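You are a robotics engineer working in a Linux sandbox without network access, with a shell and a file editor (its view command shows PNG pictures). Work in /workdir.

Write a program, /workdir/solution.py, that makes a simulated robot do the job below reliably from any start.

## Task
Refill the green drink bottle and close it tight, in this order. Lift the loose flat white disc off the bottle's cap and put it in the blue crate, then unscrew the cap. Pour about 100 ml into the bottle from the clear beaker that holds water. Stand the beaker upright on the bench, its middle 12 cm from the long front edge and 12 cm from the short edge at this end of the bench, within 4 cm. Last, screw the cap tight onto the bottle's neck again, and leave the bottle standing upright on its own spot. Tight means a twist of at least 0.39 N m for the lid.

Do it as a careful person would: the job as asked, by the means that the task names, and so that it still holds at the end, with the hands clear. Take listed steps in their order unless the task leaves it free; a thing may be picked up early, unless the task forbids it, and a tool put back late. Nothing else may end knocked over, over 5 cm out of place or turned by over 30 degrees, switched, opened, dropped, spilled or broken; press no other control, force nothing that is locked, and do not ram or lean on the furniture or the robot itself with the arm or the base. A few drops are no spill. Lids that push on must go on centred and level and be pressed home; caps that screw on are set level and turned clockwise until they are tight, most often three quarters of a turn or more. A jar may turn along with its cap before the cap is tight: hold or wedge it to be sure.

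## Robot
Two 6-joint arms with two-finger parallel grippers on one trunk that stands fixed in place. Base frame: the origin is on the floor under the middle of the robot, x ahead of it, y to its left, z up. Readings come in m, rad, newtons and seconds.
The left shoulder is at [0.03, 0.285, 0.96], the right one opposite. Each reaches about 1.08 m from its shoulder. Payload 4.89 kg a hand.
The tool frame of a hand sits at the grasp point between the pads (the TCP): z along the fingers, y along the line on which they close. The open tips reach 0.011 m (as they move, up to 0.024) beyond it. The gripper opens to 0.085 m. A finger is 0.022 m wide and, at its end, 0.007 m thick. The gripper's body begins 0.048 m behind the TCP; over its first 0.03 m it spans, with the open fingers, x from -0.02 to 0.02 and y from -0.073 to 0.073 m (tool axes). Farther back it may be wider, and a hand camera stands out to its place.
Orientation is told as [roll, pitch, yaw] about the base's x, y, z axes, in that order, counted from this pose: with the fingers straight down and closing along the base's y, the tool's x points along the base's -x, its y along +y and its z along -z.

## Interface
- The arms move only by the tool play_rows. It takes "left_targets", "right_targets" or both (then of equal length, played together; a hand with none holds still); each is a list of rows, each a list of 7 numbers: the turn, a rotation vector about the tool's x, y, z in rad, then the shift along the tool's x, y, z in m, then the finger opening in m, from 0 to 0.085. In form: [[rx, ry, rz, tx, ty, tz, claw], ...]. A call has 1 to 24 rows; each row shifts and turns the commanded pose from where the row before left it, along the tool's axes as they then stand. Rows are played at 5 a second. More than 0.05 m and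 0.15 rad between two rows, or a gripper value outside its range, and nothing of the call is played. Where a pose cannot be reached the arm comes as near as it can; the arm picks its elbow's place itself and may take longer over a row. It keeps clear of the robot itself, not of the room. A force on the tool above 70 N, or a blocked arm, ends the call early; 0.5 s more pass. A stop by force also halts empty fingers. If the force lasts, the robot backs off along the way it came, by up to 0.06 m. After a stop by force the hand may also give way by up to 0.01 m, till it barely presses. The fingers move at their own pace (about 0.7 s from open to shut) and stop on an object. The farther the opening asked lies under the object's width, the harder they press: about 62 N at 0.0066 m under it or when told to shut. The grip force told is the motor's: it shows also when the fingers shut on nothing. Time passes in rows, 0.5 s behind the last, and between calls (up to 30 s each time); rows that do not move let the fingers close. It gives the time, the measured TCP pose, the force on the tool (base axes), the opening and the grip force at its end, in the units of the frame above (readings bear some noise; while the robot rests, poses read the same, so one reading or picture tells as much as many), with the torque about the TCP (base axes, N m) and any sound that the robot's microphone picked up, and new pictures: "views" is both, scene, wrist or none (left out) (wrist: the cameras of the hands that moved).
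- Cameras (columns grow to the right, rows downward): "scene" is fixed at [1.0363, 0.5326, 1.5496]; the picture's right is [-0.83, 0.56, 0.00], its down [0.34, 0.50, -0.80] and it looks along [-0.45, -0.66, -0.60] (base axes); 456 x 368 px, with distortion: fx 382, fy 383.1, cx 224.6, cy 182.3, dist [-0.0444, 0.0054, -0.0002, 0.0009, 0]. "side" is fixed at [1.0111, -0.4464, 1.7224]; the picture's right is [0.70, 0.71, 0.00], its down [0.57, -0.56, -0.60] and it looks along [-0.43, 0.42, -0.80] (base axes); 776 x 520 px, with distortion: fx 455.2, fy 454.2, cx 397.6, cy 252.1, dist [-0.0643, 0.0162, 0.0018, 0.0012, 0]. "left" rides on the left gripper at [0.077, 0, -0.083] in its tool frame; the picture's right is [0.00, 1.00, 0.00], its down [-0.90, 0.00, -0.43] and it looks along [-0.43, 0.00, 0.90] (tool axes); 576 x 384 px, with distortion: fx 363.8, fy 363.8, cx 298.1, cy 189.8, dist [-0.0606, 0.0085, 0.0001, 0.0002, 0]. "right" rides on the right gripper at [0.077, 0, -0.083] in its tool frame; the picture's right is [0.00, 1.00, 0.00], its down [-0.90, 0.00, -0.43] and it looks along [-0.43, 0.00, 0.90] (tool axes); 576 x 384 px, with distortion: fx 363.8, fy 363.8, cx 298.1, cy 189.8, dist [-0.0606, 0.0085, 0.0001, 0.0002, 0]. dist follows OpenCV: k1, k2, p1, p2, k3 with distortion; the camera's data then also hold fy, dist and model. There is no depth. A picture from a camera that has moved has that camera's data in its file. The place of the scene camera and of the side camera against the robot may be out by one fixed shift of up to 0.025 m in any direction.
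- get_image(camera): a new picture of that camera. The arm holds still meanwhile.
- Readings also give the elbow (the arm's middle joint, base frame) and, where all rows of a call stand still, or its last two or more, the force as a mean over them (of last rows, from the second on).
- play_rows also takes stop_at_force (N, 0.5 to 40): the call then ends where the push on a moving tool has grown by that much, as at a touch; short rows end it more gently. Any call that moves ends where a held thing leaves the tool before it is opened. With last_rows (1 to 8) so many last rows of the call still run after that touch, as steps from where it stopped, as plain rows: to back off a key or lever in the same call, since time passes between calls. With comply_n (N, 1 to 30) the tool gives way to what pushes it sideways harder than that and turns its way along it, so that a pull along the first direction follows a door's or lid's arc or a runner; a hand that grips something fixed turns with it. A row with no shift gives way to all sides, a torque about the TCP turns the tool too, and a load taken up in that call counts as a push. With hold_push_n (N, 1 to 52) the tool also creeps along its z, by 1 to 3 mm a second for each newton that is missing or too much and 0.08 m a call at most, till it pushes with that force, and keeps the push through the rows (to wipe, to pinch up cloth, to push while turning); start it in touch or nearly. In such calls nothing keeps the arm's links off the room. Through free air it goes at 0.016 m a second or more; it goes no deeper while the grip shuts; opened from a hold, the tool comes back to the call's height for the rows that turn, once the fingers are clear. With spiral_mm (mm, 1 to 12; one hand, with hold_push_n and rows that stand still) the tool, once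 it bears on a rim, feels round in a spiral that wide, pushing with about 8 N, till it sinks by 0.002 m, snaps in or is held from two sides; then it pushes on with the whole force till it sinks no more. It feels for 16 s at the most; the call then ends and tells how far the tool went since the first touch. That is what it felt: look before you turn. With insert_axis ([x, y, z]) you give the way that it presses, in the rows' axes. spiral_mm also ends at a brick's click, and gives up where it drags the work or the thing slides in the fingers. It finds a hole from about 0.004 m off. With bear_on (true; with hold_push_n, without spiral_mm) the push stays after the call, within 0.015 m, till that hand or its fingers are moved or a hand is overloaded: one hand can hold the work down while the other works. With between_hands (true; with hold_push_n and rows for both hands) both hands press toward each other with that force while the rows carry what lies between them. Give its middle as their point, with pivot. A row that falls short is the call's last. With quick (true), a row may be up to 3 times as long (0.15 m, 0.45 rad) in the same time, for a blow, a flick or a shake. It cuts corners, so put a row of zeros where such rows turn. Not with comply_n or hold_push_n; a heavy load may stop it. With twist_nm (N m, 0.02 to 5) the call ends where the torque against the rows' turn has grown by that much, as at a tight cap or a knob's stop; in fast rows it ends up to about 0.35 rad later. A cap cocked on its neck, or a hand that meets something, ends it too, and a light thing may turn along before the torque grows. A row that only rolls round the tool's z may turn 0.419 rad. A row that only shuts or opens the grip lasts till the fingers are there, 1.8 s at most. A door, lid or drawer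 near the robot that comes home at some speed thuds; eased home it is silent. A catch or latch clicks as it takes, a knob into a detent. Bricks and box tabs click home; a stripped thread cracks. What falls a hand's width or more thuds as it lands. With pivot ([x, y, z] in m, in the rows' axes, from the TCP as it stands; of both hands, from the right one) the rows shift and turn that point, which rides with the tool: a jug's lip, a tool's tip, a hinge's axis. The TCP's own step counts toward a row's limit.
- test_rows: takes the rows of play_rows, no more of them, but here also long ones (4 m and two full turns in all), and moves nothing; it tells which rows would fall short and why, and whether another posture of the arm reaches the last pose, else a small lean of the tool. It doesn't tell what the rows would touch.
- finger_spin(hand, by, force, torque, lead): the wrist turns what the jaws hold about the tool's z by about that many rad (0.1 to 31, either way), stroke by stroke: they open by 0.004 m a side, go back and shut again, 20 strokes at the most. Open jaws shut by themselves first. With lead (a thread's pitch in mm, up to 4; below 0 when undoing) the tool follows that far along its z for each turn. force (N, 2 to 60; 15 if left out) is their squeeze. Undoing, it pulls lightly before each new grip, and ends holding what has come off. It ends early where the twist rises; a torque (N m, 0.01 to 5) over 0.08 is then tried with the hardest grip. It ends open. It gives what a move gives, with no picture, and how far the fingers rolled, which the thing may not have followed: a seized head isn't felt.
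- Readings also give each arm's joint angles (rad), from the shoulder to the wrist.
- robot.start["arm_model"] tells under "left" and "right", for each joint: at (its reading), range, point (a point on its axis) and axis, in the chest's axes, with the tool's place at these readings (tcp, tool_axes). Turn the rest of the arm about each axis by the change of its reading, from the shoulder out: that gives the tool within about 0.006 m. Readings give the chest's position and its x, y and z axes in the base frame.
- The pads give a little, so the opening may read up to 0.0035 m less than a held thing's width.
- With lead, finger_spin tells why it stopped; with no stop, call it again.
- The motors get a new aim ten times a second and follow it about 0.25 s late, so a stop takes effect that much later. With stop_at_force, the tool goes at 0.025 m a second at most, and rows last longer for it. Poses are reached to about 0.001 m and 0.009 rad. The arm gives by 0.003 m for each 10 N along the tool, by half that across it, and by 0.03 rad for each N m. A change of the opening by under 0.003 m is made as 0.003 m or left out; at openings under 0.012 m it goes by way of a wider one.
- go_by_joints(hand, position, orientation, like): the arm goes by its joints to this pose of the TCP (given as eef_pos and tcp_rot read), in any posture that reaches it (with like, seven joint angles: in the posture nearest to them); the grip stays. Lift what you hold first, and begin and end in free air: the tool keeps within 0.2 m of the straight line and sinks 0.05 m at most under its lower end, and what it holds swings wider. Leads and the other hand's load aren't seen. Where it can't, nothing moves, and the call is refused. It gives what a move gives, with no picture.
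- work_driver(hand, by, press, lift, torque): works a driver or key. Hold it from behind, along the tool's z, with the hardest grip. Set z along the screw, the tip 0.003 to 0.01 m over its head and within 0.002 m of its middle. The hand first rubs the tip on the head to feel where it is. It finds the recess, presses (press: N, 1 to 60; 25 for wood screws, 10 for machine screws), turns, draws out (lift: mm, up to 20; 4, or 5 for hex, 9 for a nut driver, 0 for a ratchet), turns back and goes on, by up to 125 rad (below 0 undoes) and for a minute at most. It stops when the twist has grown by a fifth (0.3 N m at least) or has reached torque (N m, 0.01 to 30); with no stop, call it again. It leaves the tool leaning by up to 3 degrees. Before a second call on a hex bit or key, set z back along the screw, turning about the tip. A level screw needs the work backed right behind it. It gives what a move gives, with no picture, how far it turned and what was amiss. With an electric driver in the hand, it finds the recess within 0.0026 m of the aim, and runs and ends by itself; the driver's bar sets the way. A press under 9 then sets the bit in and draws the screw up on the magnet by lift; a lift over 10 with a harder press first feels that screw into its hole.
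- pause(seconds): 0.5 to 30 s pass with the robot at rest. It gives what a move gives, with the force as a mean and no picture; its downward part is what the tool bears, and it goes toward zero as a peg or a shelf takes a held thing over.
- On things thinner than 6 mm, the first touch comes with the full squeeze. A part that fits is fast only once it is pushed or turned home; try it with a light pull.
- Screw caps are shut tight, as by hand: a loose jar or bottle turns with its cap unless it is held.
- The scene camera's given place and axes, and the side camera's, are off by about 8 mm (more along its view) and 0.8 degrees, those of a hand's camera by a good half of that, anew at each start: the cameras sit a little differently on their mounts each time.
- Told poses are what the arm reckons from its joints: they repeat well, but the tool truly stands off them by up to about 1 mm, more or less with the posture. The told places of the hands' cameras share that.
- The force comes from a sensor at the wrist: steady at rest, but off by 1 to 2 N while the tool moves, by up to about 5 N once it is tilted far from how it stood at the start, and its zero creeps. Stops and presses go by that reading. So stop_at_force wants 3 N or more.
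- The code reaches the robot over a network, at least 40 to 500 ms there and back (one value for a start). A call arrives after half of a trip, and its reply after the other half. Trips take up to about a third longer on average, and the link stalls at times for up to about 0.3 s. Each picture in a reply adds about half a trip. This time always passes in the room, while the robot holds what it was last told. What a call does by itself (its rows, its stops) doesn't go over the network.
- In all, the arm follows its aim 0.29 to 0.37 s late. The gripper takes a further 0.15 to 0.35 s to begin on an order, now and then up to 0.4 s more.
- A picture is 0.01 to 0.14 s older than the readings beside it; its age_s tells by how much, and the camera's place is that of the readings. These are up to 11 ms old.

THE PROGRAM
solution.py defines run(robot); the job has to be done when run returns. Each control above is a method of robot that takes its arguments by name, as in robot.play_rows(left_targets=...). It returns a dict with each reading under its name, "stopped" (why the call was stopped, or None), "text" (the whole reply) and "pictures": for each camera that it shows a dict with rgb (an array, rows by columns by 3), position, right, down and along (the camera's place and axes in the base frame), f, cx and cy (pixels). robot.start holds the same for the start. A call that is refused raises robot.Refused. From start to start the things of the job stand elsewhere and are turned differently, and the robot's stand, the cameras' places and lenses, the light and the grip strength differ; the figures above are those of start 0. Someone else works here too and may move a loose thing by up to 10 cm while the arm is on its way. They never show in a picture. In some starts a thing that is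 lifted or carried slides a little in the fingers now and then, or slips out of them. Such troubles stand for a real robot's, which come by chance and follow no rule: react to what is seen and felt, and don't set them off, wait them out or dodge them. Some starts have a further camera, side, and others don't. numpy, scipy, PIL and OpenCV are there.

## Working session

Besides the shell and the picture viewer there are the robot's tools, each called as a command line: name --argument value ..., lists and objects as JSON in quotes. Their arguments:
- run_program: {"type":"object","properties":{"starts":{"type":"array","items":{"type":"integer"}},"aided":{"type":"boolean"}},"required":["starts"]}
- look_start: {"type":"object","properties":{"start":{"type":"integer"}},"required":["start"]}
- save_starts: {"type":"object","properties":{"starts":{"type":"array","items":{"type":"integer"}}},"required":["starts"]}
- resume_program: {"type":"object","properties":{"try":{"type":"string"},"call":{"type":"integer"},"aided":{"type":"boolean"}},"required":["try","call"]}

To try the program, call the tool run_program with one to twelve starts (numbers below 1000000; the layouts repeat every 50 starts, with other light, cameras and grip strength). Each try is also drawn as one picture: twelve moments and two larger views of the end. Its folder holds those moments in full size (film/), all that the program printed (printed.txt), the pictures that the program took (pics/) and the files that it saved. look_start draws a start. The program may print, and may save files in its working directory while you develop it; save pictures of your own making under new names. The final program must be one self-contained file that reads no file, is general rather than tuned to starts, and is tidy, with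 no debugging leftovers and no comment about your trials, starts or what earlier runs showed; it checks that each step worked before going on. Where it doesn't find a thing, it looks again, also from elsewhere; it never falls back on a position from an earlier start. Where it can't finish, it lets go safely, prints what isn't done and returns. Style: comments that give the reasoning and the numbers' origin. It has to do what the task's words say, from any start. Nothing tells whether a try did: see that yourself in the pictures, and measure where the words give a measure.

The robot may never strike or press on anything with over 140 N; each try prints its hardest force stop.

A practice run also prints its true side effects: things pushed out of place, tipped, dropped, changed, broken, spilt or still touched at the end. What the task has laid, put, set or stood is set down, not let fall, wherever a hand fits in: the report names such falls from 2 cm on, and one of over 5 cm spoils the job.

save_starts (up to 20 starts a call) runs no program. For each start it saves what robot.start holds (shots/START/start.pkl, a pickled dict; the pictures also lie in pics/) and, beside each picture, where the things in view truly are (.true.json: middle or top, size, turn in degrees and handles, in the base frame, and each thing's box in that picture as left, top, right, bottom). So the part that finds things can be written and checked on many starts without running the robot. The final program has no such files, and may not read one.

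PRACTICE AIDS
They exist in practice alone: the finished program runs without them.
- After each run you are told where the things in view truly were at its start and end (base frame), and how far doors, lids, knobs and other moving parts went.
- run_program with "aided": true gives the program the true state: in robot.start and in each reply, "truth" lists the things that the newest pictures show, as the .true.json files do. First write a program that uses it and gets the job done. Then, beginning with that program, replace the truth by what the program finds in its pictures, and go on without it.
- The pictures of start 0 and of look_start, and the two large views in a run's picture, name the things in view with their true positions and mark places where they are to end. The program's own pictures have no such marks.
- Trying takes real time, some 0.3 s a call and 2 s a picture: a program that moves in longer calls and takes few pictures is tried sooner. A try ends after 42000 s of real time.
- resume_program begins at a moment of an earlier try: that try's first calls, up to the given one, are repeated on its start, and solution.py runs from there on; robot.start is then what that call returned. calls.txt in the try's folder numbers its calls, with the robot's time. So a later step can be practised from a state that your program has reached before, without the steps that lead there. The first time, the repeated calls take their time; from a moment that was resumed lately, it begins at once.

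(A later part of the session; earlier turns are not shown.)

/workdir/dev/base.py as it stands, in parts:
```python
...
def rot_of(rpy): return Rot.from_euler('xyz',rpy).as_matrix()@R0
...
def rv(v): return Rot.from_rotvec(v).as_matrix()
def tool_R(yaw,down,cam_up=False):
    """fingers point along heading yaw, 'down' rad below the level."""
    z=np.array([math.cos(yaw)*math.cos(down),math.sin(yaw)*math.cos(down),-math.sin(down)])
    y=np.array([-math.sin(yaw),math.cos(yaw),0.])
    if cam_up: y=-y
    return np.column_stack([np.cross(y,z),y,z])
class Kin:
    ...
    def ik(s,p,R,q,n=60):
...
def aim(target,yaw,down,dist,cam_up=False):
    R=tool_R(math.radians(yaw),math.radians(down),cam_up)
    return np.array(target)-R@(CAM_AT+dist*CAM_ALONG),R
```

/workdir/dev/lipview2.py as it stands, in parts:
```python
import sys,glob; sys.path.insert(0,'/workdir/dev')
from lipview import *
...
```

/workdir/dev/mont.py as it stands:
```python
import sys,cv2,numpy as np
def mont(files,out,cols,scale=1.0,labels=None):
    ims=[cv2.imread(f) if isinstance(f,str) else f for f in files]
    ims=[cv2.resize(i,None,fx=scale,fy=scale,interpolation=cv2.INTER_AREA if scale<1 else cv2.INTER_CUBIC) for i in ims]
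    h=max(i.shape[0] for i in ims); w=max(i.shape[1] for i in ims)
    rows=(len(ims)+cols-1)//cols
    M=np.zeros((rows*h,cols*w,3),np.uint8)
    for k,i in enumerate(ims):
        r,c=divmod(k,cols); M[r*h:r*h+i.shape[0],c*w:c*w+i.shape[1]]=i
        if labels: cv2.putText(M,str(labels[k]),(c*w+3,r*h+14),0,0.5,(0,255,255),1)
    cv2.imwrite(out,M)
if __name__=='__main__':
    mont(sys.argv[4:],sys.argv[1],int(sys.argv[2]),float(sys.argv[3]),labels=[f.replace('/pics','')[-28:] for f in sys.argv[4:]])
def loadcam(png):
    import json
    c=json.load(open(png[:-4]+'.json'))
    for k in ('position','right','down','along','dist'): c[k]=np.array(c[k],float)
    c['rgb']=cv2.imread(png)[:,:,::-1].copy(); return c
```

View /tmp/m.png

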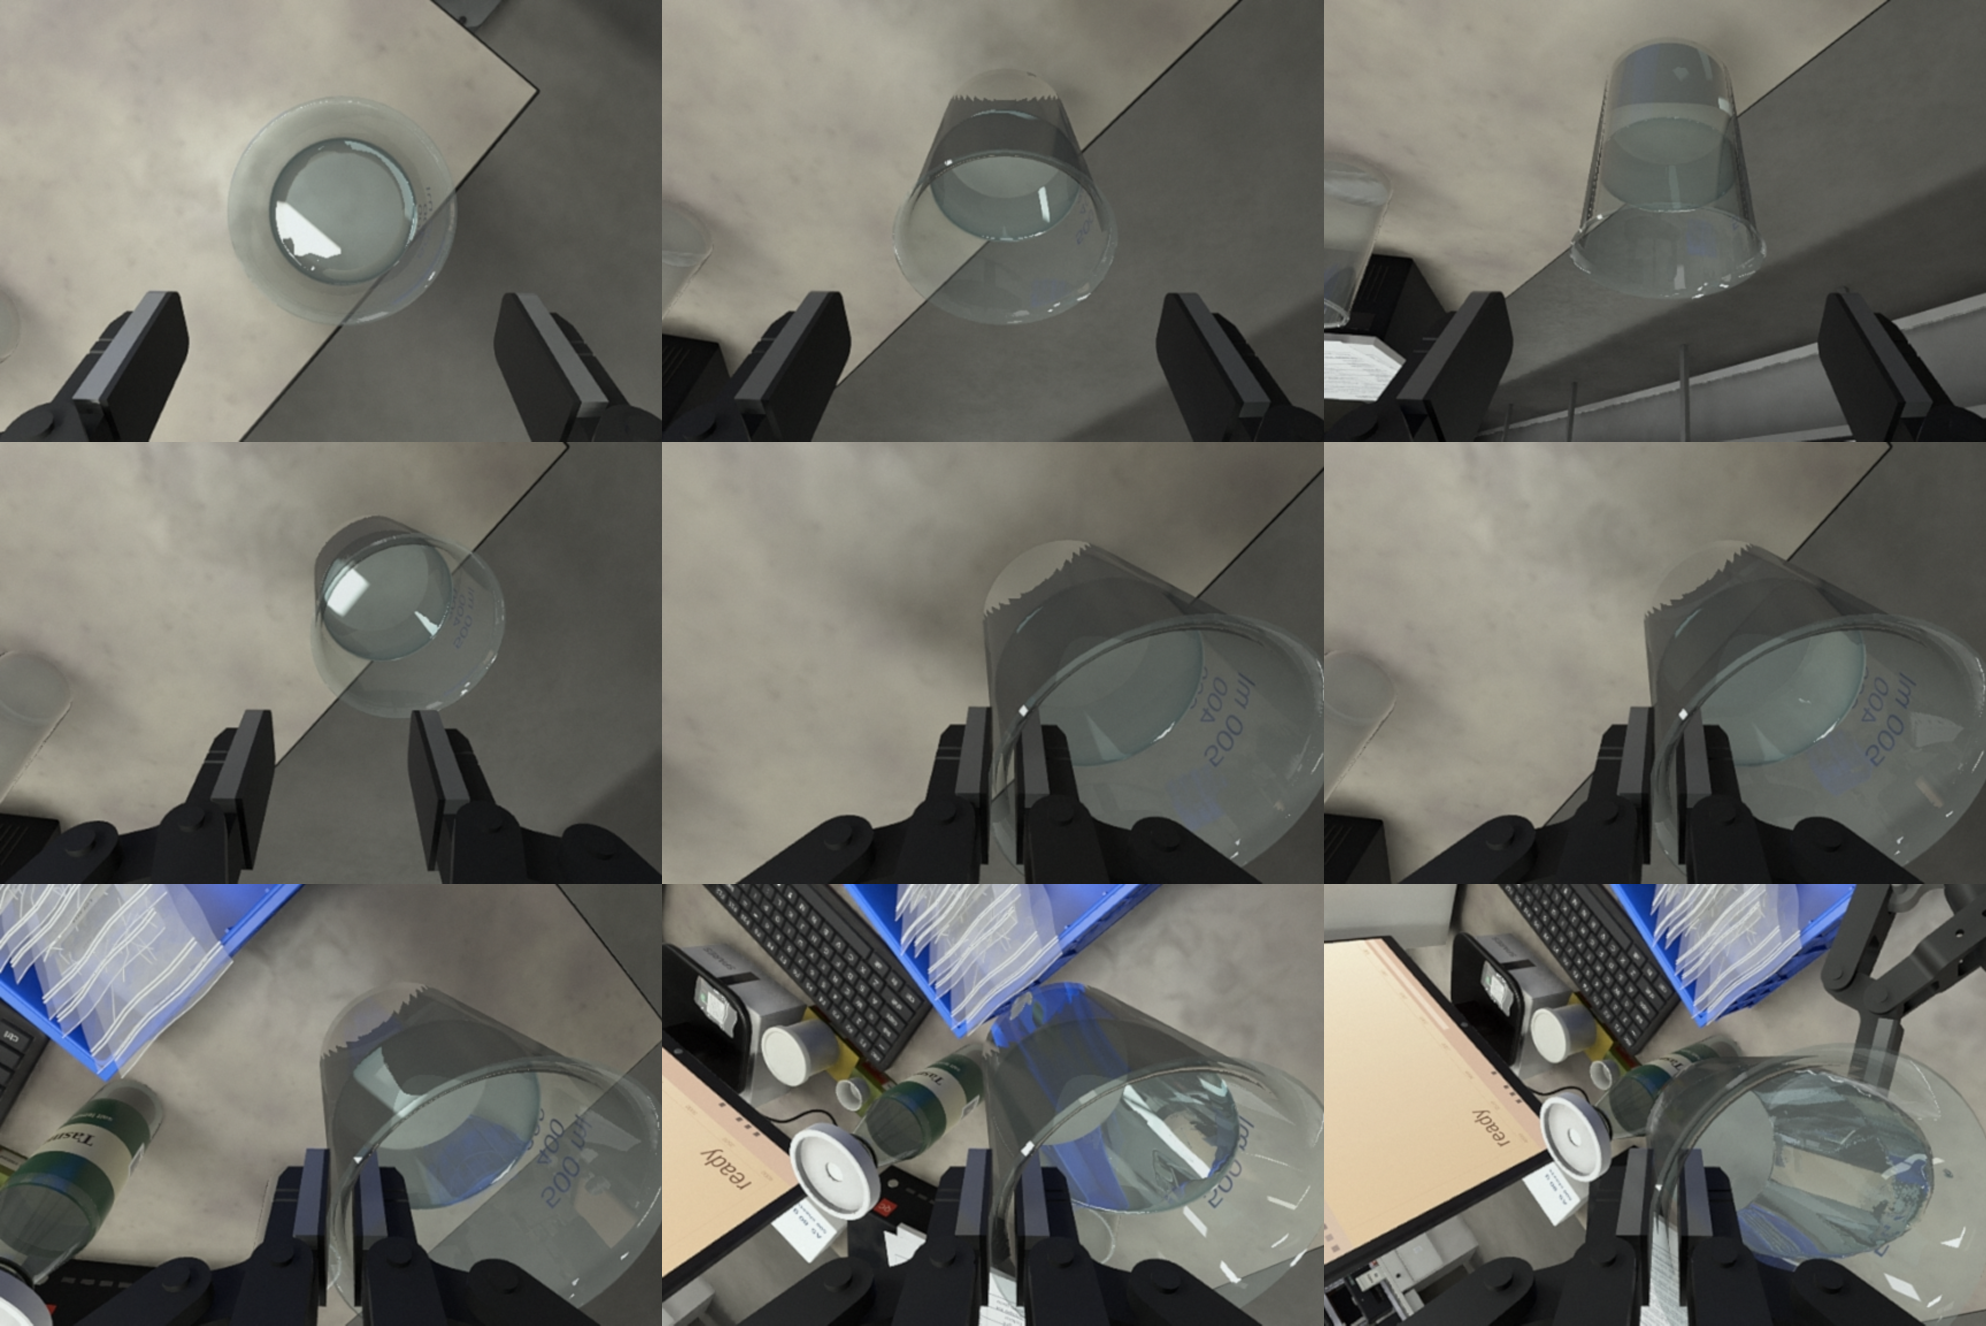

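```bash
cd /workdir; python3 - <<'E'
import sys,glob,pickle; sys.path.insert(0,'dev')
from base import *
for h in ('left','right'):
    A=[]
    for s in range(60):
        st=pickle.load(open(f'shots/{s}/start.pkl','rb')); c=st['pictures'][h]
        p=np.array(st[h+'_eef_pos']); R=rot_of(st[h+'_tcp_rot'])
        A.append(np.r_[R.T@(c['position']-p),R.T@c['right'],R.T@c['along'],st[h+'_finger_gap'],c['f'],c['cx'],c['cy'],c['rgb'].shape[1]])
    A=np.array(A); np.set_printoptions(precision=5); print(h,A.mean(0),'\n',A.std(0))
print(st.keys()); print(st['text'][:1500])
E
```

```text
left [ 7.68222e-02 -1.04217e-04 -8.34443e-02 -2.99728e-05  1.00000e+00
  1.01928e-04 -4.30270e-01 -1.09584e-04  9.02693e-01  8.51783e-02
  3.63800e+02  2.98100e+02  1.89800e+02  5.76000e+02] 
 [4.37796e-04 4.42400e-04 2.10910e-04 9.91315e-04 2.15095e-06 1.12696e-03
 9.30810e-04 1.14695e-03 4.48945e-04 8.96134e-05 3.97904e-13 1.13687e-13
 1.42109e-13 0.00000e+00]
right [ 7.69066e-02 -2.10304e-04 -8.34873e-02 -8.43108e-06  1.00000e+00
  3.35793e-05 -4.30191e-01 -3.97392e-05  9.02738e-01  8.51783e-02
  3.63800e+02  2.98100e+02  1.89800e+02  5.76000e+02] 
 [6.66616e-04 6.23210e-04 3.21979e-04 9.93460e-04 2.39065e-06 1.18246e-03
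 1.02288e-03 1.19954e-03 4.98301e-04 8.96134e-05 3.97904e-13 1.13687e-13
 1.42109e-13 0.00000e+00]
dict_keys(['stopped', 'text', 'clock', 'left_eef_pos', 'left_tcp_rot', 'left_ft_force', 'left_moment', 'left_finger_gap', 'left_grasp_force', 'left_joint angles', 'left_elbow', 'right_eef_pos', 'right_tcp_rot', 'right_ft_force', 'right_moment', 'right_finger_gap', 'right_grasp_force', 'right_joint angles', 'right_elbow', 'chest position', 'chest axes', 'pictures', 'arm_model'])
clock: 0.0
left_eef_pos: [0.3601, 0.1442, 1.2766]
left_tcp_rot: [0.0, 0.0, 0.0]
left_ft_force: [0.0, 0.0, 0.0]
left_moment: [0.0, 0.0, 0.0]
left_finger_gap: 0.0852
left_grasp_force: 0.0
left_joint angles: [0.408, -0.19, 0.0, 1.393, 1.201, 1.571, 0.408]
left_elbow: [-0.017, 0.4459, 1.377]
right_eef_pos: [0.4865, -0.2782, 1.2552]
right_tcp_rot: [0.0, 0.0, 0.0]
right_ft_force: [0.0, 0.0, 0.0]
right_moment: [0.0, 0.0, 0.0]
right_finger_gap: 0.0852
right_grasp_force: 0.1
right_joint angles: [0.019, -0.108, 0.0, 1.381, 1.274, 1.571, 0.019]
right_elbow: [0.014, -0.4141, 1.383]
chest position: [0.0002, -0.0001, 0.9599]
chest axes: [[1.0, -0.0002, 0.0], [0.0002, 1.0, 0.0], [0.0, 0.0, 1.0]]
```

```bash
mkdir -p /workdir/src; cd /workdir; cat > src/a_geometry.py <<'E'
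import math

import cv2
import numpy as np
from scipy.optimize import least_squares
from scipy.spatial.transform import Rotation

X, Y, Z = np.eye(3)
DOWNWARD = np.diag([-1.0, 1.0, -1.0])  # the tool's axes at roll = pitch = yaw = 0


def turn(vector):
    return cv2.Rodrigues(np.asarray(vector, float))[0]


def turn_vector(axes):
    return Rotation.from_matrix(axes).as_rotvec()


def unit(vector):
    return vector / np.linalg.norm(vector, axis=-1, keepdims=True)


def heading(degrees):
    return np.array([math.cos(math.radians(degrees)), math.sin(math.radians(degrees)), 0.0])


def bearing(vector):
    return math.degrees(math.atan2(vector[1], vector[0]))


def at_height(point, height):
    return np.array([point[0], point[1], height])


def tool_axes(yaw, dip, camera_up=False):
    """Fingers along the heading yaw, dip degrees under the level, closing sideways."""
    along = heading(yaw) * math.cos(math.radians(dip)) - Z * math.sin(math.radians(dip))
    across = heading(yaw - 90 if camera_up else yaw + 90)
    return np.column_stack([np.cross(across, along), across, along])


def circle(centre, radius, axes=np.eye(3), count=72):
    """Points and tangents of a circle about the third of the axes."""
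    angles = np.linspace(0, 2 * math.pi, count, endpoint=False)[:, None]
    spokes = np.cos(angles) * axes[:, 0] + np.sin(angles) * axes[:, 1]
    return centre + radius * spokes, np.cross(axes[:, 2], spokes)


def line(start, end, count):
    start, end = np.asarray(start, float), np.asarray(end, float)
    return np.linspace(start, end, count), np.tile(unit(end - start), (count, 1))


class View:
    """A picture with the lens and the pose of its camera (axes: right, down, along)."""

    def __init__(self, picture):
        self.rgb = np.ascontiguousarray(picture["rgb"])
        self.position = np.array(picture["position"], float)
        axes = np.column_stack([picture["right"], picture["down"], picture["along"]])
        self.axes = Rotation.from_matrix(axes).as_matrix()
        self.focal = np.array([picture["f"], picture.get("fy", picture["f"])])
        self.centre = np.array([picture["cx"], picture["cy"]])
        self.distortion = np.array(picture.get("dist", np.zeros(5)), float)
        # In logarithms an edge is as strong in dim light as in bright light.
        self.log = np.log(cv2.GaussianBlur(self.rgb.astype(np.float32), (0, 0), 0.6) + 12)

    def placed(self, position, axes):
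        """The same picture from another pose, or in another frame."""
        view = object.__new__(View)
        view.__dict__.update(self.__dict__, position=position, axes=axes)
        return view

    def project(self, points):
        local = (points - self.position) @ self.axes
        flat = np.clip(local[..., :2] / np.maximum(local[..., 2:], 1e-3), -1.5, 1.5)
        x, y = flat[..., 0], flat[..., 1]
        k1, k2, p1, p2, k3 = self.distortion
        r2 = x * x + y * y
        gain = 1 + r2 * (k1 + r2 * (k2 + r2 * k3))
        bent = np.stack([x * gain + 2 * p1 * x * y + p2 * (r2 + 2 * x * x),
                         y * gain + 2 * p2 * x * y + p1 * (r2 + 2 * y * y)], -1)
        return bent * self.focal + self.centre

    def rays(self, pixels):
        bent = (np.asarray(pixels, float).reshape(-1, 1, 2) - self.centre) / self.focal
        flat = cv2.undistortPoints(bent, np.eye(3), self.distortion).reshape(-1, 2)
        return np.column_stack([flat, np.ones(len(flat))]) @ self.axes.T

    def on_level(self, pixels, height):
        rays = self.rays(pixels)
        return self.position + rays * (height - self.position[2]) / rays[:, 2:]

    def shows(self, pixels, margin=2):
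        size = np.array(self.rgb.shape[1::-1])
        return np.all((pixels >= margin) & (pixels <= size - 1 - margin), -1)

    def trace(self, points, tangents):
        """A curve's pixels and its normals, which point to the curve's right in the picture."""
        pixels = self.project(points)
        along = unit(self.project(points + 1e-4 * tangents) - pixels + 1e-12)
        return pixels, np.stack([-along[..., 1], along[..., 0]], -1)


def sample(image, pixels):
    pixels = pixels.astype(np.float32)
    return cv2.remap(image, pixels[..., 0], pixels[..., 1], cv2.INTER_LINEAR,
                     borderMode=cv2.BORDER_REPLICATE)
E
cat > dev/fingerfit.py <<'E'
import sys,pickle; sys.path.insert(0,'/workdir/dev')
exec(open('/workdir/src/a_geometry.py').read())
from mont import mont
np.set_printoptions(precision=4,suppress=True,linewidth=200)
CAM_AT=np.array([0.0769,0,-0.0835]); CAM_AX=np.array([[0,-0.9027,-0.4302],[1,0,0],[0,-0.4302,0.9027]]); CAM_AX=Rotation.from_matrix(CAM_AX).as_matrix()
V=[]
for s in range(60):
    st=pickle.load(open(f'/workdir/shots/{s}/start.pkl','rb'))
    for h in ('left','right'): V.append(View(st['pictures'][h]).placed(CAM_AT,CAM_AX))
names='g xa xb zt zt2 yo yc zb'.split()
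G0=np.array([0.0426,0.011,-0.011,0.011,0.011,0.0501,0.0437,-0.0255])
def edges(G):
    g,xa,xb,zt,zt2,yo,yc,zb=G
    # (start,end,count,polarity: +1 when brighter to the right of the curve for the +y finger)
    E=[((xa,g+.0025,zt),(xa,g+.006,zt),6,-1),((xa,yo,zt-.001),(xa,yo,zt-.008),8,-1),((-.006,g,zt2),(.007,g,zt2),10,-1),
       ((xb,g,-.017),(xb,g,zt-.005),14,-1),((xa,yo,-.004),(xa,yo,zb+.002),10,1),((xa,yc,zb+.002),(xa,yc,zt-.003),14,1),((xa,g+.006,zb),(xa,g+.0025,zb),6,1)]
    P=[];T=[];S=[];I=[]
    for side in (1,-1):
        m=np.array([1,side,1])
        for k,(a,b,n,pol) in enumerate(E):
            p,t=line(a*m,b*m,n); P.append(p);T.append(t);S+= [pol*side]*n; I+=[k]*n
    return np.vstack(P),np.vstack(T),np.array(S),np.array(I)
def slopes(v,px,nr,reach):
    t=np.arange(-reach-1,reach+1.01,0.5); al=np.stack([nr[:,1],-nr[:,0]],-1)
    g=v.log.mean(2)
    prof=sum(sample(g,px[:,None]+t[:,None]*nr[:,None]+k*al[:,None]) for k in (-1,0,1))/3
    return t[2:-2],prof[:,4:]-prof[:,:-4]
def moved(v,q): return v.placed(CAM_AT+q[:3],turn(q[3:])@CAM_AX)
def coarse(v,G):
    P,T,S,I=edges(G); g=cv2.GaussianBlur(v.log.mean(2),(0,0),1.5); gx=cv2.Sobel(g,-1,1,0)/8; gy=cv2.Sobel(g,-1,0,1)/8
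    px,nr=v.trace(P,T); best=(-1,None)
    a=np.arange(-.012,.0121,.0007)
    sh=np.stack(np.meshgrid(a,a),-1).reshape(-1,2)
    for d in np.arange(-.015,.0151,.0015):
        q=np.column_stack([sh,np.full(len(sh),d)])@CAM_AX.T
        uv=v.project(P[None]-q[:,None]); sc=(np.clip((sample(gx,uv)*nr[:,0]+sample(gy,uv)*nr[:,1])*S,-.02,.08)).mean(1)
        if sc.max()>best[0]: best=(sc.max(),q[sc.argmax()])
    return np.r_[best[1],0,0,0]
def meas(v,q,G,reach):
    P,T,S,I=edges(G); px,nr=moved(v,q).trace(P,T); t,d=slopes(v,px,nr,reach); d=d*S[:,None]
    k=np.clip(d.argmax(1),1,len(t)-2); r=np.arange(len(k)); a,b,c=d[r,k-1],d[r,k],d[r,k+1]
    off=t[k]+0.5*np.clip(0.5*(a-c)/np.minimum(a-2*b+c,-1e-6),-1,1)
    w=np.clip(b/0.3,0,1)*(b>=np.maximum(a,c))*(b>0.04)
    return px+off[:,None]*nr,nr,w,off
def res(v,q,G,m,P=None):
    if P is None: P=edges(G)[0]
    return ((moved(v,q).project(P)-m[0])*m[1]).sum(1)*m[2]/0.3
SIG=np.array([.003]*3+[.005]*3)
def fit(v,q,G,reaches=(4,2.5,1.5)):
    P=edges(G)[0]
    for reach in reaches:
        m=meas(v,q,G,reach)
        q=least_squares(lambda q:np.r_[res(v,q,G,m,P),q/SIG],q,loss='soft_l1',x_scale=SIG).x
    return q,m
if __name__=='__main__':
    G=G0.copy(); Q=[coarse(v,G) for v in V]
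    for it in range(4):
        out=[fit(v,q,G) for v,q in zip(V,Q)]; Q=[o[0] for o in out]; M=[o[1] for o in out]
        # shared dims by Schur complement
        H=np.zeros((8,8)); b=np.zeros(8)
        for v,q,m in zip(V,Q,M):
            f=lambda x:np.r_[res(v,x[:6],x[6:],m),x[:6]/SIG]; x=np.r_[q,G]; r=f(x); w=(1+r*r)**-.25
            J=np.array([(f(x+1e-6*e)-r)/1e-6 for e in np.eye(14)]).T*w[:,None]; r=r*w
            A=J.T@J; g=J.T@r; K=np.linalg.solve(A[:6,:6],A[:6,6:]); H+=A[6:,6:]-A[6:,:6]@K; b+=g[6:]-K.T@g[:6]
        pr=1/np.array([1e-5,.002,.002,.002,.002,.002,.002,.002])**2
        G=G-np.linalg.solve(H+np.diag(pr),b+pr*(G-G0)); print(dict(zip(names,np.round(G*1000,2))))
        A=np.array(Q); print('mean',A.mean(0)*1000,'sd',A.std(0)*1000)
        I=edges(G)[3]; O=np.array([m[3]*edges(G)[2] for m in M]); W=np.array([m[2] for m in M])
        print('per edge',[(round(float(np.median(O[:,I==k][W[:,I==k]>.2])),2),round(float(np.std(O[:,I==k][W[:,I==k]>.2])),2),round(float(W[:,I==k].mean()),2)) for k in range(7)])
    pickle.dump((G,Q),open('/tmp/fg.pkl','wb'))
    L=[]
    for v,q in list(zip(V,Q))[:6]:
        im=cv2.resize((255*(v.rgb[:,:,::-1]/255.)**0.5).astype(np.uint8),None,fx=3,fy=3,interpolation=cv2.INTER_CUBIC)
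        for uv in moved(v,q).project(edges(G)[0]): cv2.circle(im,tuple(((uv+.5)*3).astype(int)),1,(0,0,255),-1)
        L.append(im[700:])
    mont(L[:3],'/tmp/m.png',1,1)
E
time python3 dev/fingerfit.py
```

```text
{'g': np.float64(42.6), 'xa': np.float64(11.36), 'xb': np.float64(-10.33), 'zt': np.float64(10.26), 'zt2': np.float64(11.1), 'yo': np.float64(49.94), 'yc': np.float64(44.0), 'zb': np.float64(-25.62)}
mean [-0.3515  0.7296  0.6213  1.6199  5.0495  2.6509] sd [ 3.6903  3.7761  6.1277 14.8355 27.2992 14.8278]
per edge [(-0.47, 0.51, 0.28), (-0.08, 0.4, 0.53), (0.18, 0.41, 0.9), (-0.19, 0.53, 0.45), (0.13, 0.45, 0.52), (0.38, 0.48, 0.29), (-0.02, 0.26, 0.89)]
{'g': np.float64(42.6), 'xa': np.float64(11.83), 'xb': np.float64(-9.67), 'zt': np.float64(9.03), 'zt2': np.float64(10.94), 'yo': np.float64(49.62), 'yc': np.float64(44.17), 'zb': np.float64(-26.06)}
mean [-0.6689  0.1917  0.083  -0.814  13.861  -0.5726] sd [ 3.4504  2.8805  5.8653  9.5687 20.0643  9.4485]
per edge [(-0.42, 0.35, 0.52), (-0.21, 0.31, 0.59), (0.26, 0.41, 0.91), (-0.36, 0.49, 0.71), (0.5, 0.43, 0.47), (0.53, 0.41, 0.52), (-0.02, 0.19, 0.91)]
{'g': np.float64(42.6), 'xa': np.float64(12.02), 'xb': np.float64(-9.76), 'zt': np.float64(7.94), 'zt2': np.float64(11.01), 'yo': np.float64(49.17), 'yc': np.float64(44.02), 'zb': np.float64(-26.36)}
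mean [-0.4772  0.171  -0.4881 -0.682  17.5397 -0.9006] sd [3.3209 2.5026 5.4264 4.8655 5.2537 4.5042]
per edge [(-0.38, 0.24, 0.96), (-0.29, 0.21, 0.95), (0.3, 0.28, 0.96), (-0.35, 0.35, 0.87), (0.32, 0.35, 1.0), (0.59, 0.34, 0.99), (0.01, 0.19, 0.94)]
{'g': np.float64(42.6), 'xa': np.float64(12.11), 'xb': np.float64(-9.73), 'zt': np.float64(7.78), 'zt2': np.float64(11.06), 'yo': np.float64(49.1), 'yc': np.float64(43.99), 'zb': np.float64(-26.39)}
mean [-0.0635  0.1186  0.0731 -1.0235  8.3147 -1.1799] sd [3.3565 2.5243 5.3766 4.8307 4.7945 4.4716]
per edge [(-0.07, 0.19, 0.97), (-0.29, 0.25, 0.95), (0.06, 0.22, 0.97), (-0.05, 0.3, 0.87), (-0.1, 0.21, 1.0), (0.09, 0.21, 1.0), (0.01, 0.23, 0.94)]
real	1m1.281s
user	0m58.821s
sys	0m3.615s
```

View /tmp/m.png

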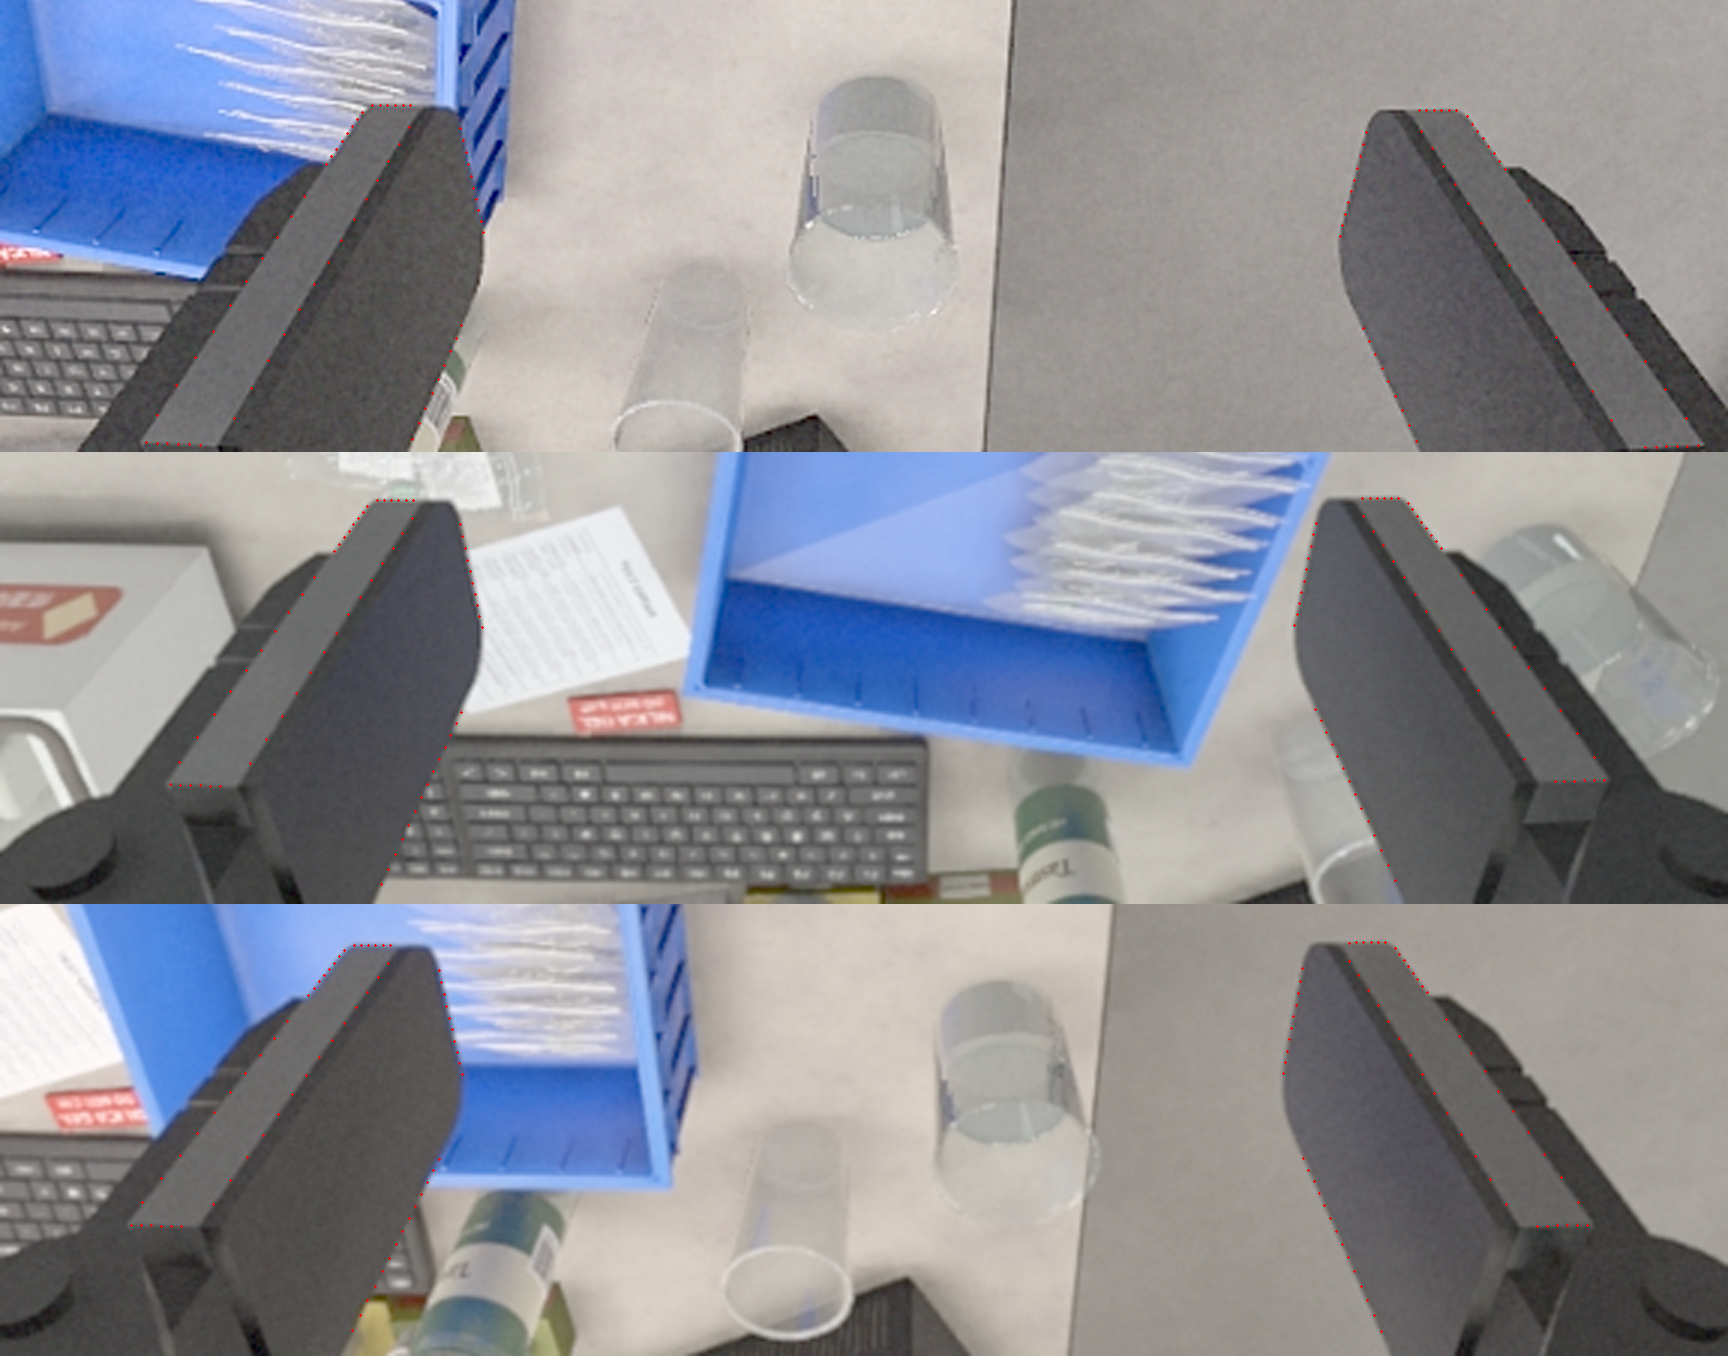

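```bash
cd /workdir; python3 - <<'E'
import sys,glob,pickle,json; sys.path.insert(0,'dev')
from base import *
D=math.radians; Z=np.array([0,0,1.])
def tr(s):
    T={}
    for f in glob.glob(f'shots/{s}/pics/*.true.json'):
        for t in json.load(open(f))['things']:
            if t['name']=='plastic lid' and t['centre'][2]<0.95: continue
            T[t['name']]=t
    return T
rows=[]
for s in range(50):
    T=tr(s); b=np.array(T['beaker']['centre']); c=T['sample crate']; bo=np.array(T['drink bottle']['centre']); d=np.array(T['plastic lid']['centre'])
    corner=bo[:2]-[0.42,-0.385]; gl=corner+[0.40,-0.20]; goal=corner+[0.12,-0.12]
    def dc(p):
        a=D(c['yaw']); l=np.array([[math.cos(a),math.sin(a)],[-math.sin(a),math.cos(a)]])@(p[:2]-c['centre'][:2]); return np.linalg.norm(np.maximum(abs(l)-[.1125,.15],0))
    rows.append([s,*corner,*b[:2],dc(b),np.linalg.norm(b[:2]-gl),np.linalg.norm((b-bo)[:2]),dc(goal),dc(bo),np.linalg.norm((d-bo)[:2]),np.linalg.norm(b[:2]-[.06,.42]),*c['centre'][:2],c['yaw']])
A=np.array(rows); np.set_printoptions(precision=3)
print('s cx cy bx by b-crate b-glass b-bottle goal-crate bottle-crate disc-off reach crate'); print(A.min(0)); print(A.max(0)); print(A[np.argsort(A[:,8])[:4]]); print(A[np.argsort(A[:,9])[:6]]);print(A[np.argsort(-A[:,11])[:4]]); print(set(tr(s)['lab bench']['yaw'] for s in range(50)))
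st=pickle.load(open('shots/11/start.pkl','rb')); K=Kin(st,'left'); q0=np.array(st['left_joint angles'])[K.idx]
for M in ([.62,.08,1.15],[.58,.10,1.15]):
  for ua in (-70,-50,-30):
    u=np.array([math.cos(D(ua)),math.sin(D(ua)),0]); ax=np.cross(u,Z); R=rv(-ax*D(6))@tool_R(D(ua+90),D(90)); lt=R.T@(-0.0877*u+.005*Z); q=q0; out=[]
    for th,off,h in ((0,.11,-.06),(20,.08,0),(35,.03,.04),(45,-.01,.025),(60,-.01,.012),(72,-.01,.01)):
        Rt=rv(ax*D(th))@R; p=np.array(M)+off*u+h*Z-Rt@lt; qq=K.ik(p,Rt,q,200)
        out.append(None if qq is None else np.round(qq,2).tolist()); q=q if qq is None else qq
    print(M,ua); [print('   ',o) for o in out]
print(K.rng)
E
```

```text
s cx cy bx by b-crate b-glass b-bottle goal-crate bottle-crate disc-off reach crate
[ 0.000e+00  4.400e-01  2.700e-01  5.340e-01 -7.000e-03  6.803e-02
  1.082e-01  2.036e-01  9.102e-02  6.192e-02  0.000e+00  4.940e-01
  5.770e-01 -2.210e-01 -1.800e+02]
[4.900e+01 5.400e-01 3.710e-01 9.010e-01 3.260e-01 3.391e-01 3.567e-01
 4.788e-01 2.547e-01 1.938e-01 0.000e+00 8.603e-01 7.710e-01 1.000e-02
 1.800e+02]
[[ 3.900e+01  4.900e-01  2.710e-01  5.650e-01  2.180e-01  1.661e-01
   3.567e-01  4.788e-01  9.102e-02  1.154e-01  0.000e+00  5.439e-01
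   6.460e-01 -1.250e-01  1.520e+02]
 [ 4.200e+01  4.900e-01  3.200e-01  7.760e-01  2.400e-01  1.494e-01
   1.655e-01  3.331e-01  9.216e-02  1.893e-01  0.000e+00  7.383e-01
   6.090e-01 -4.300e-02  1.750e+02]
 [ 2.100e+01  5.400e-01  2.700e-01  7.490e-01  1.940e-01  1.320e-01
   2.277e-01  3.742e-01  1.008e-01  1.022e-01  0.000e+00  7.251e-01
   7.400e-01 -9.200e-02  8.000e+00]
 [ 1.800e+01  4.900e-01  3.200e-01  8.750e-01  2.690e-01  2.955e-01
   1.498e-01  3.358e-01  1.031e-01  1.077e-01  0.000e+00  8.289e-01
   6.420e-01 -8.800e-02  4.000e+01]]
[[ 3.300e+01  4.400e-01  3.200e-01  5.880e-01  3.600e-02  8.798e-02
   2.656e-01  2.901e-01  2.473e-01  6.192e-02  0.000e+00  6.529e-01
   6.370e-01 -1.720e-01 -9.700e+01]
 [ 6.000e+00  4.400e-01  2.700e-01  6.090e-01  2.230e-01  2.559e-01
   2.771e-01  4.210e-01  1.714e-01  6.614e-02  0.000e+00  5.833e-01
   6.170e-01 -1.670e-01 -1.080e+02]
 [ 1.900e+01  4.900e-01  3.210e-01  8.840e-01  2.290e-01  2.454e-01
   1.082e-01  2.942e-01  1.520e-01  6.712e-02  0.000e+00  8.458e-01
   6.800e-01 -8.900e-02 -1.040e+02]
 [ 7.000e+00  4.900e-01  3.200e-01  8.610e-01  2.420e-01  2.348e-01
   1.254e-01  3.109e-01  1.668e-01  6.828e-02  0.000e+00  8.205e-01
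   6.880e-01 -8.900e-02 -9.600e+01]
 [ 2.700e+01  4.900e-01  2.700e-01  5.510e-01  4.500e-02  1.318e-01
   3.399e-01  3.930e-01  2.444e-01  7.551e-02  0.000e+00  6.178e-01
   6.710e-01 -2.210e-01 -9.900e+01]
 [ 3.100e+01  5.400e-01  2.700e-01  6.280e-01  2.300e-02  1.139e-01
   3.155e-01  3.595e-01  2.444e-01  7.551e-02  0.000e+00  6.930e-01
   7.210e-01 -2.210e-01 -9.900e+01]]
[[ 4.400e+01  4.900e-01  2.710e-01  8.870e-01  1.830e-01  2.104e-01
   1.120e-01  2.979e-01  1.849e-01  9.889e-02  0.000e+00  8.603e-01
   7.060e-01 -1.710e-01 -1.680e+02]
 [ 4.000e+00  5.400e-01  3.210e-01  8.980e-01  2.520e-01  2.099e-01
   1.376e-01  3.220e-01  1.680e-01  1.199e-01  0.000e+00  8.547e-01
   7.320e-01 -1.090e-01  1.100e+01]
 [ 1.700e+01  4.900e-01  3.700e-01  9.010e-01  2.910e-01  2.174e-01
   1.215e-01  3.061e-01  1.240e-01  1.505e-01  0.000e+00  8.508e-01
   6.470e-01 -2.400e-02  0.000e+00]
 [ 1.900e+01  4.900e-01  3.210e-01  8.840e-01  2.290e-01  2.454e-01
   1.082e-01  2.942e-01  1.520e-01  6.712e-02  0.000e+00  8.458e-01
   6.800e-01 -8.900e-02 -1.040e+02]]
{-90.0}
[0.62, 0.08, 1.15] -70
    None
    [0.45, 0.62, 0.73, 1.52, 1.4, 0.82]
    [0.32, 0.36, 1.07, 1.76, 1.18, 0.74]
    [0.21, 0.2, 1.36, 1.96, 1.01, 0.68]
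    [0.11, 0.12, 1.59, 2.27, 0.76, 0.7]
    [0.04, 0.1, 1.74, 2.55, 0.56, 0.79]
[0.62, 0.08, 1.15] -50
    None
    [0.41, 0.68, 0.64, 1.54, 1.46, 1.12]
    [0.33, 0.36, 1.09, 1.89, 1.32, 1.09]
    [0.25, 0.17, 1.43, 2.18, 1.2, 1.06]
    [0.18, 0.09, 1.68, 2.59, 1.03, 1.12]
    [0.12, 0.07, 1.84, 2.93, 0.9, 1.21]
[0.62, 0.08, 1.15] -30
    None
    [0.37, 0.7, 0.62, 1.55, 1.53, 1.42]
    [0.34, 0.36, 1.1, 1.96, 1.48, 1.41]
    [0.31, 0.17, 1.45, 2.29, 1.44, 1.4]
    [0.28, 0.09, 1.7, 2.72, 1.37, 1.43]
    [0.26, 0.06, 1.86, 3.06, 1.33, 1.46]
[0.58, 0.1, 1.15] -70
    [0.56, 0.79, 0.59, 1.3, 1.64, 0.91]
    [0.45, 0.48, 0.95, 1.6, 1.4, 0.82]
    [0.31, 0.24, 1.22, 1.79, 1.18, 0.73]
    [0.19, 0.09, 1.48, 1.96, 1.0, 0.65]
    [0.08, 0.01, 1.71, 2.24, 0.74, 0.66]
    [-0.0, -0.01, 1.86, 2.49, 0.54, 0.73]
[0.58, 0.1, 1.15] -50
    [0.47, 0.94, 0.31, 1.15, 1.61, 1.17]
    [0.41, 0.53, 0.89, 1.63, 1.46, 1.12]
    [0.32, 0.24, 1.24, 1.93, 1.31, 1.08]
    [0.23, 0.06, 1.55, 2.19, 1.19, 1.05]
    [0.15, -0.02, 1.8, 2.58, 1.01, 1.09]
    [0.08, -0.05, 1.95, 2.91, 0.87, 1.18]
[0.58, 0.1, 1.15] -30
    [0.38, 1.03, 0.13, 1.06, 1.59, 1.43]
    [0.36, 0.54, 0.87, 1.65, 1.53, 1.41]
    [0.33, 0.25, 1.25, 2.0, 1.48, 1.4]
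    [0.29, 0.06, 1.57, 2.3, 1.43, 1.39]
    [0.26, -0.02, 1.82, 2.72, 1.36, 1.41]
    [0.23, -0.05, 1.97, 3.06, 1.31, 1.45]
[[-2.967  2.967]
 [-1.658  1.955]
 [ 0.035  2.862]
 [-1.152  4.765]
 [-2.967  2.967]
 [-3.054  3.054]]
```

```bash
cd /workdir; python3 - <<'E'
import sys,glob,pickle,json; sys.path.insert(0,'dev')
from base import *
D=math.radians; Z=np.array([0,0,1.])
st=pickle.load(open('shots/11/start.pkl','rb')); K=Kin(st,'right'); q=np.array([-0.253,0.072,1.7,-0.19,-0.747,-0.295])
R=tool_R(D(35),D(18),True)
for p in ([.65,-.25,1.15],[.86,-.115,.92],[.96,-.015,.92],[.86,-.115,1.07],[.56,-.22,1.07],[.5,-.02,1.07],[.58,.1,1.065]):
    q=K.ik(np.array(p),R,q,200); print(p,np.round(q,2))
u=np.array([math.cos(D(-50)),math.sin(D(-50)),0]); ax=np.cross(u,Z); M=np.array([.58,.1,1.15])
for b in (15,30):
    Q=rv(-ax*D(b)); print(b,np.round(K.ik(M+Q@(np.array([.58,.1,1.065])-M),Q@R,q,200),2))
import json
T=json.load(open('runs/016_start11/pics/000_left.json')); print(T)
for f in glob.glob('shots/*/pics/*.true.json'):
    for t in json.load(open(f))['things']:
        if 'bag' in t['name']: print(f,t); break
    else: continue
    break
K=Kin(st,'left'); q0=np.array(st['left_joint angles'])[K.idx]
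for b in ([.9,.18],[.9,.29],[.54,0.0],[.54,.32],[.75,.2]):
    for dip in (115,105):
        print(b,dip,[ (y,K.ik(*aim([*b,.87],y,dip,.21),q0+[0,0,0,0,0,-D(y)*0],300) is not None) for y in (100,70,40,0,-40,-70,-100,-130)])
E
```

```text
[0.65, -0.25, 1.15] [-0.24  0.09  1.66 -0.28 -0.77 -0.34]
[0.86, -0.115, 0.92] [ 0.06  0.79  1.22  0.08 -1.05 -0.19]
[0.96, -0.015, 0.92] [ 0.19  1.18  0.47 -0.26 -1.17 -0.14]
[0.86, -0.115, 1.07] [ 0.06  0.68  1.02 -0.23 -1.05 -0.19]
[0.56, -0.22, 1.07] [-0.22 -0.07  2.03 -0.06 -0.79 -0.33]
[0.5, -0.02, 1.07] [ 0.44  0.02  1.93  0.06 -1.41 -0.05]
[0.58, 0.1, 1.065] [ 0.6   0.36  1.53  0.   -1.56 -0.  ]
15 [ 0.6   0.36  1.51 -0.02 -1.48  0.24]
30 [ 0.6   0.36  1.5  -0.03 -1.4   0.49]
{'position': [0.2667, 0.1813, 1.3934], 'right': [0.001, 1.0, 0.0005], 'down': [0.9021, -0.0011, 0.4314], 'along': [0.4314, 0.0, -0.9021], 'f': 363.8, 'cx': 298.1, 'cy': 189.8, 'fy': 363.8, 'dist': [-0.0606, 0.0085, 0.0001, 0.0002, 0], 'model': 'radial', 'age_s': 0.032}
shots/42/pics/000_side.true.json {'name': 'sample bag', 'centre': [0.583, -0.128, 0.842], 'size': [0.096, 0.146, 0.012], 'yaw': -95.0, 'tilt': 48, 'foot_top_z': [0.784, 0.901], 'box': [290, 375, 351, 430]}
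[0.9, 0.18] 115 [(100, True), (70, False), (40, False), (0, False), (-40, False), (-70, False), (-100, False), (-130, True)]
[0.9, 0.18] 105 [(100, True), (70, True), (40, False), (0, False), (-40, False), (-70, False), (-100, True), (-130, True)]
[0.9, 0.29] 115 [(100, True), (70, False), (40, False), (0, False), (-40, False), (-70, False), (-100, True), (-130, True)]
[0.9, 0.29] 105 [(100, True), (70, True), (40, False), (0, False), (-40, False), (-70, False), (-100, True), (-130, True)]
[0.54, 0.0] 115 [(100, True), (70, True), (40, True), (0, True), (-40, True), (-70, True), (-100, True), (-130, True)]
[0.54, 0.0] 105 [(100, True), (70, True), (40, True), (0, True), (-40, True), (-70, True), (-100, True), (-130, True)]
[0.54, 0.32] 115 [(100, True), (70, True), (40, True), (0, True), (-40, True), (-70, True), (-100, True), (-130, True)]
[0.54, 0.32] 105 [(100, True), (70, True), (40, True), (0, True), (-40, True), (-70, True), (-100, True), (-130, True)]
[0.75, 0.2] 115 [(100, True), (70, True), (40, True), (0, True), (-40, True), (-70, True), (-100, True), (-130, True)]
[0.75, 0.2] 105 [(100, True), (70, True), (40, True), (0, True), (-40, True), (-70, True), (-100, True), (-130, True)]
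```

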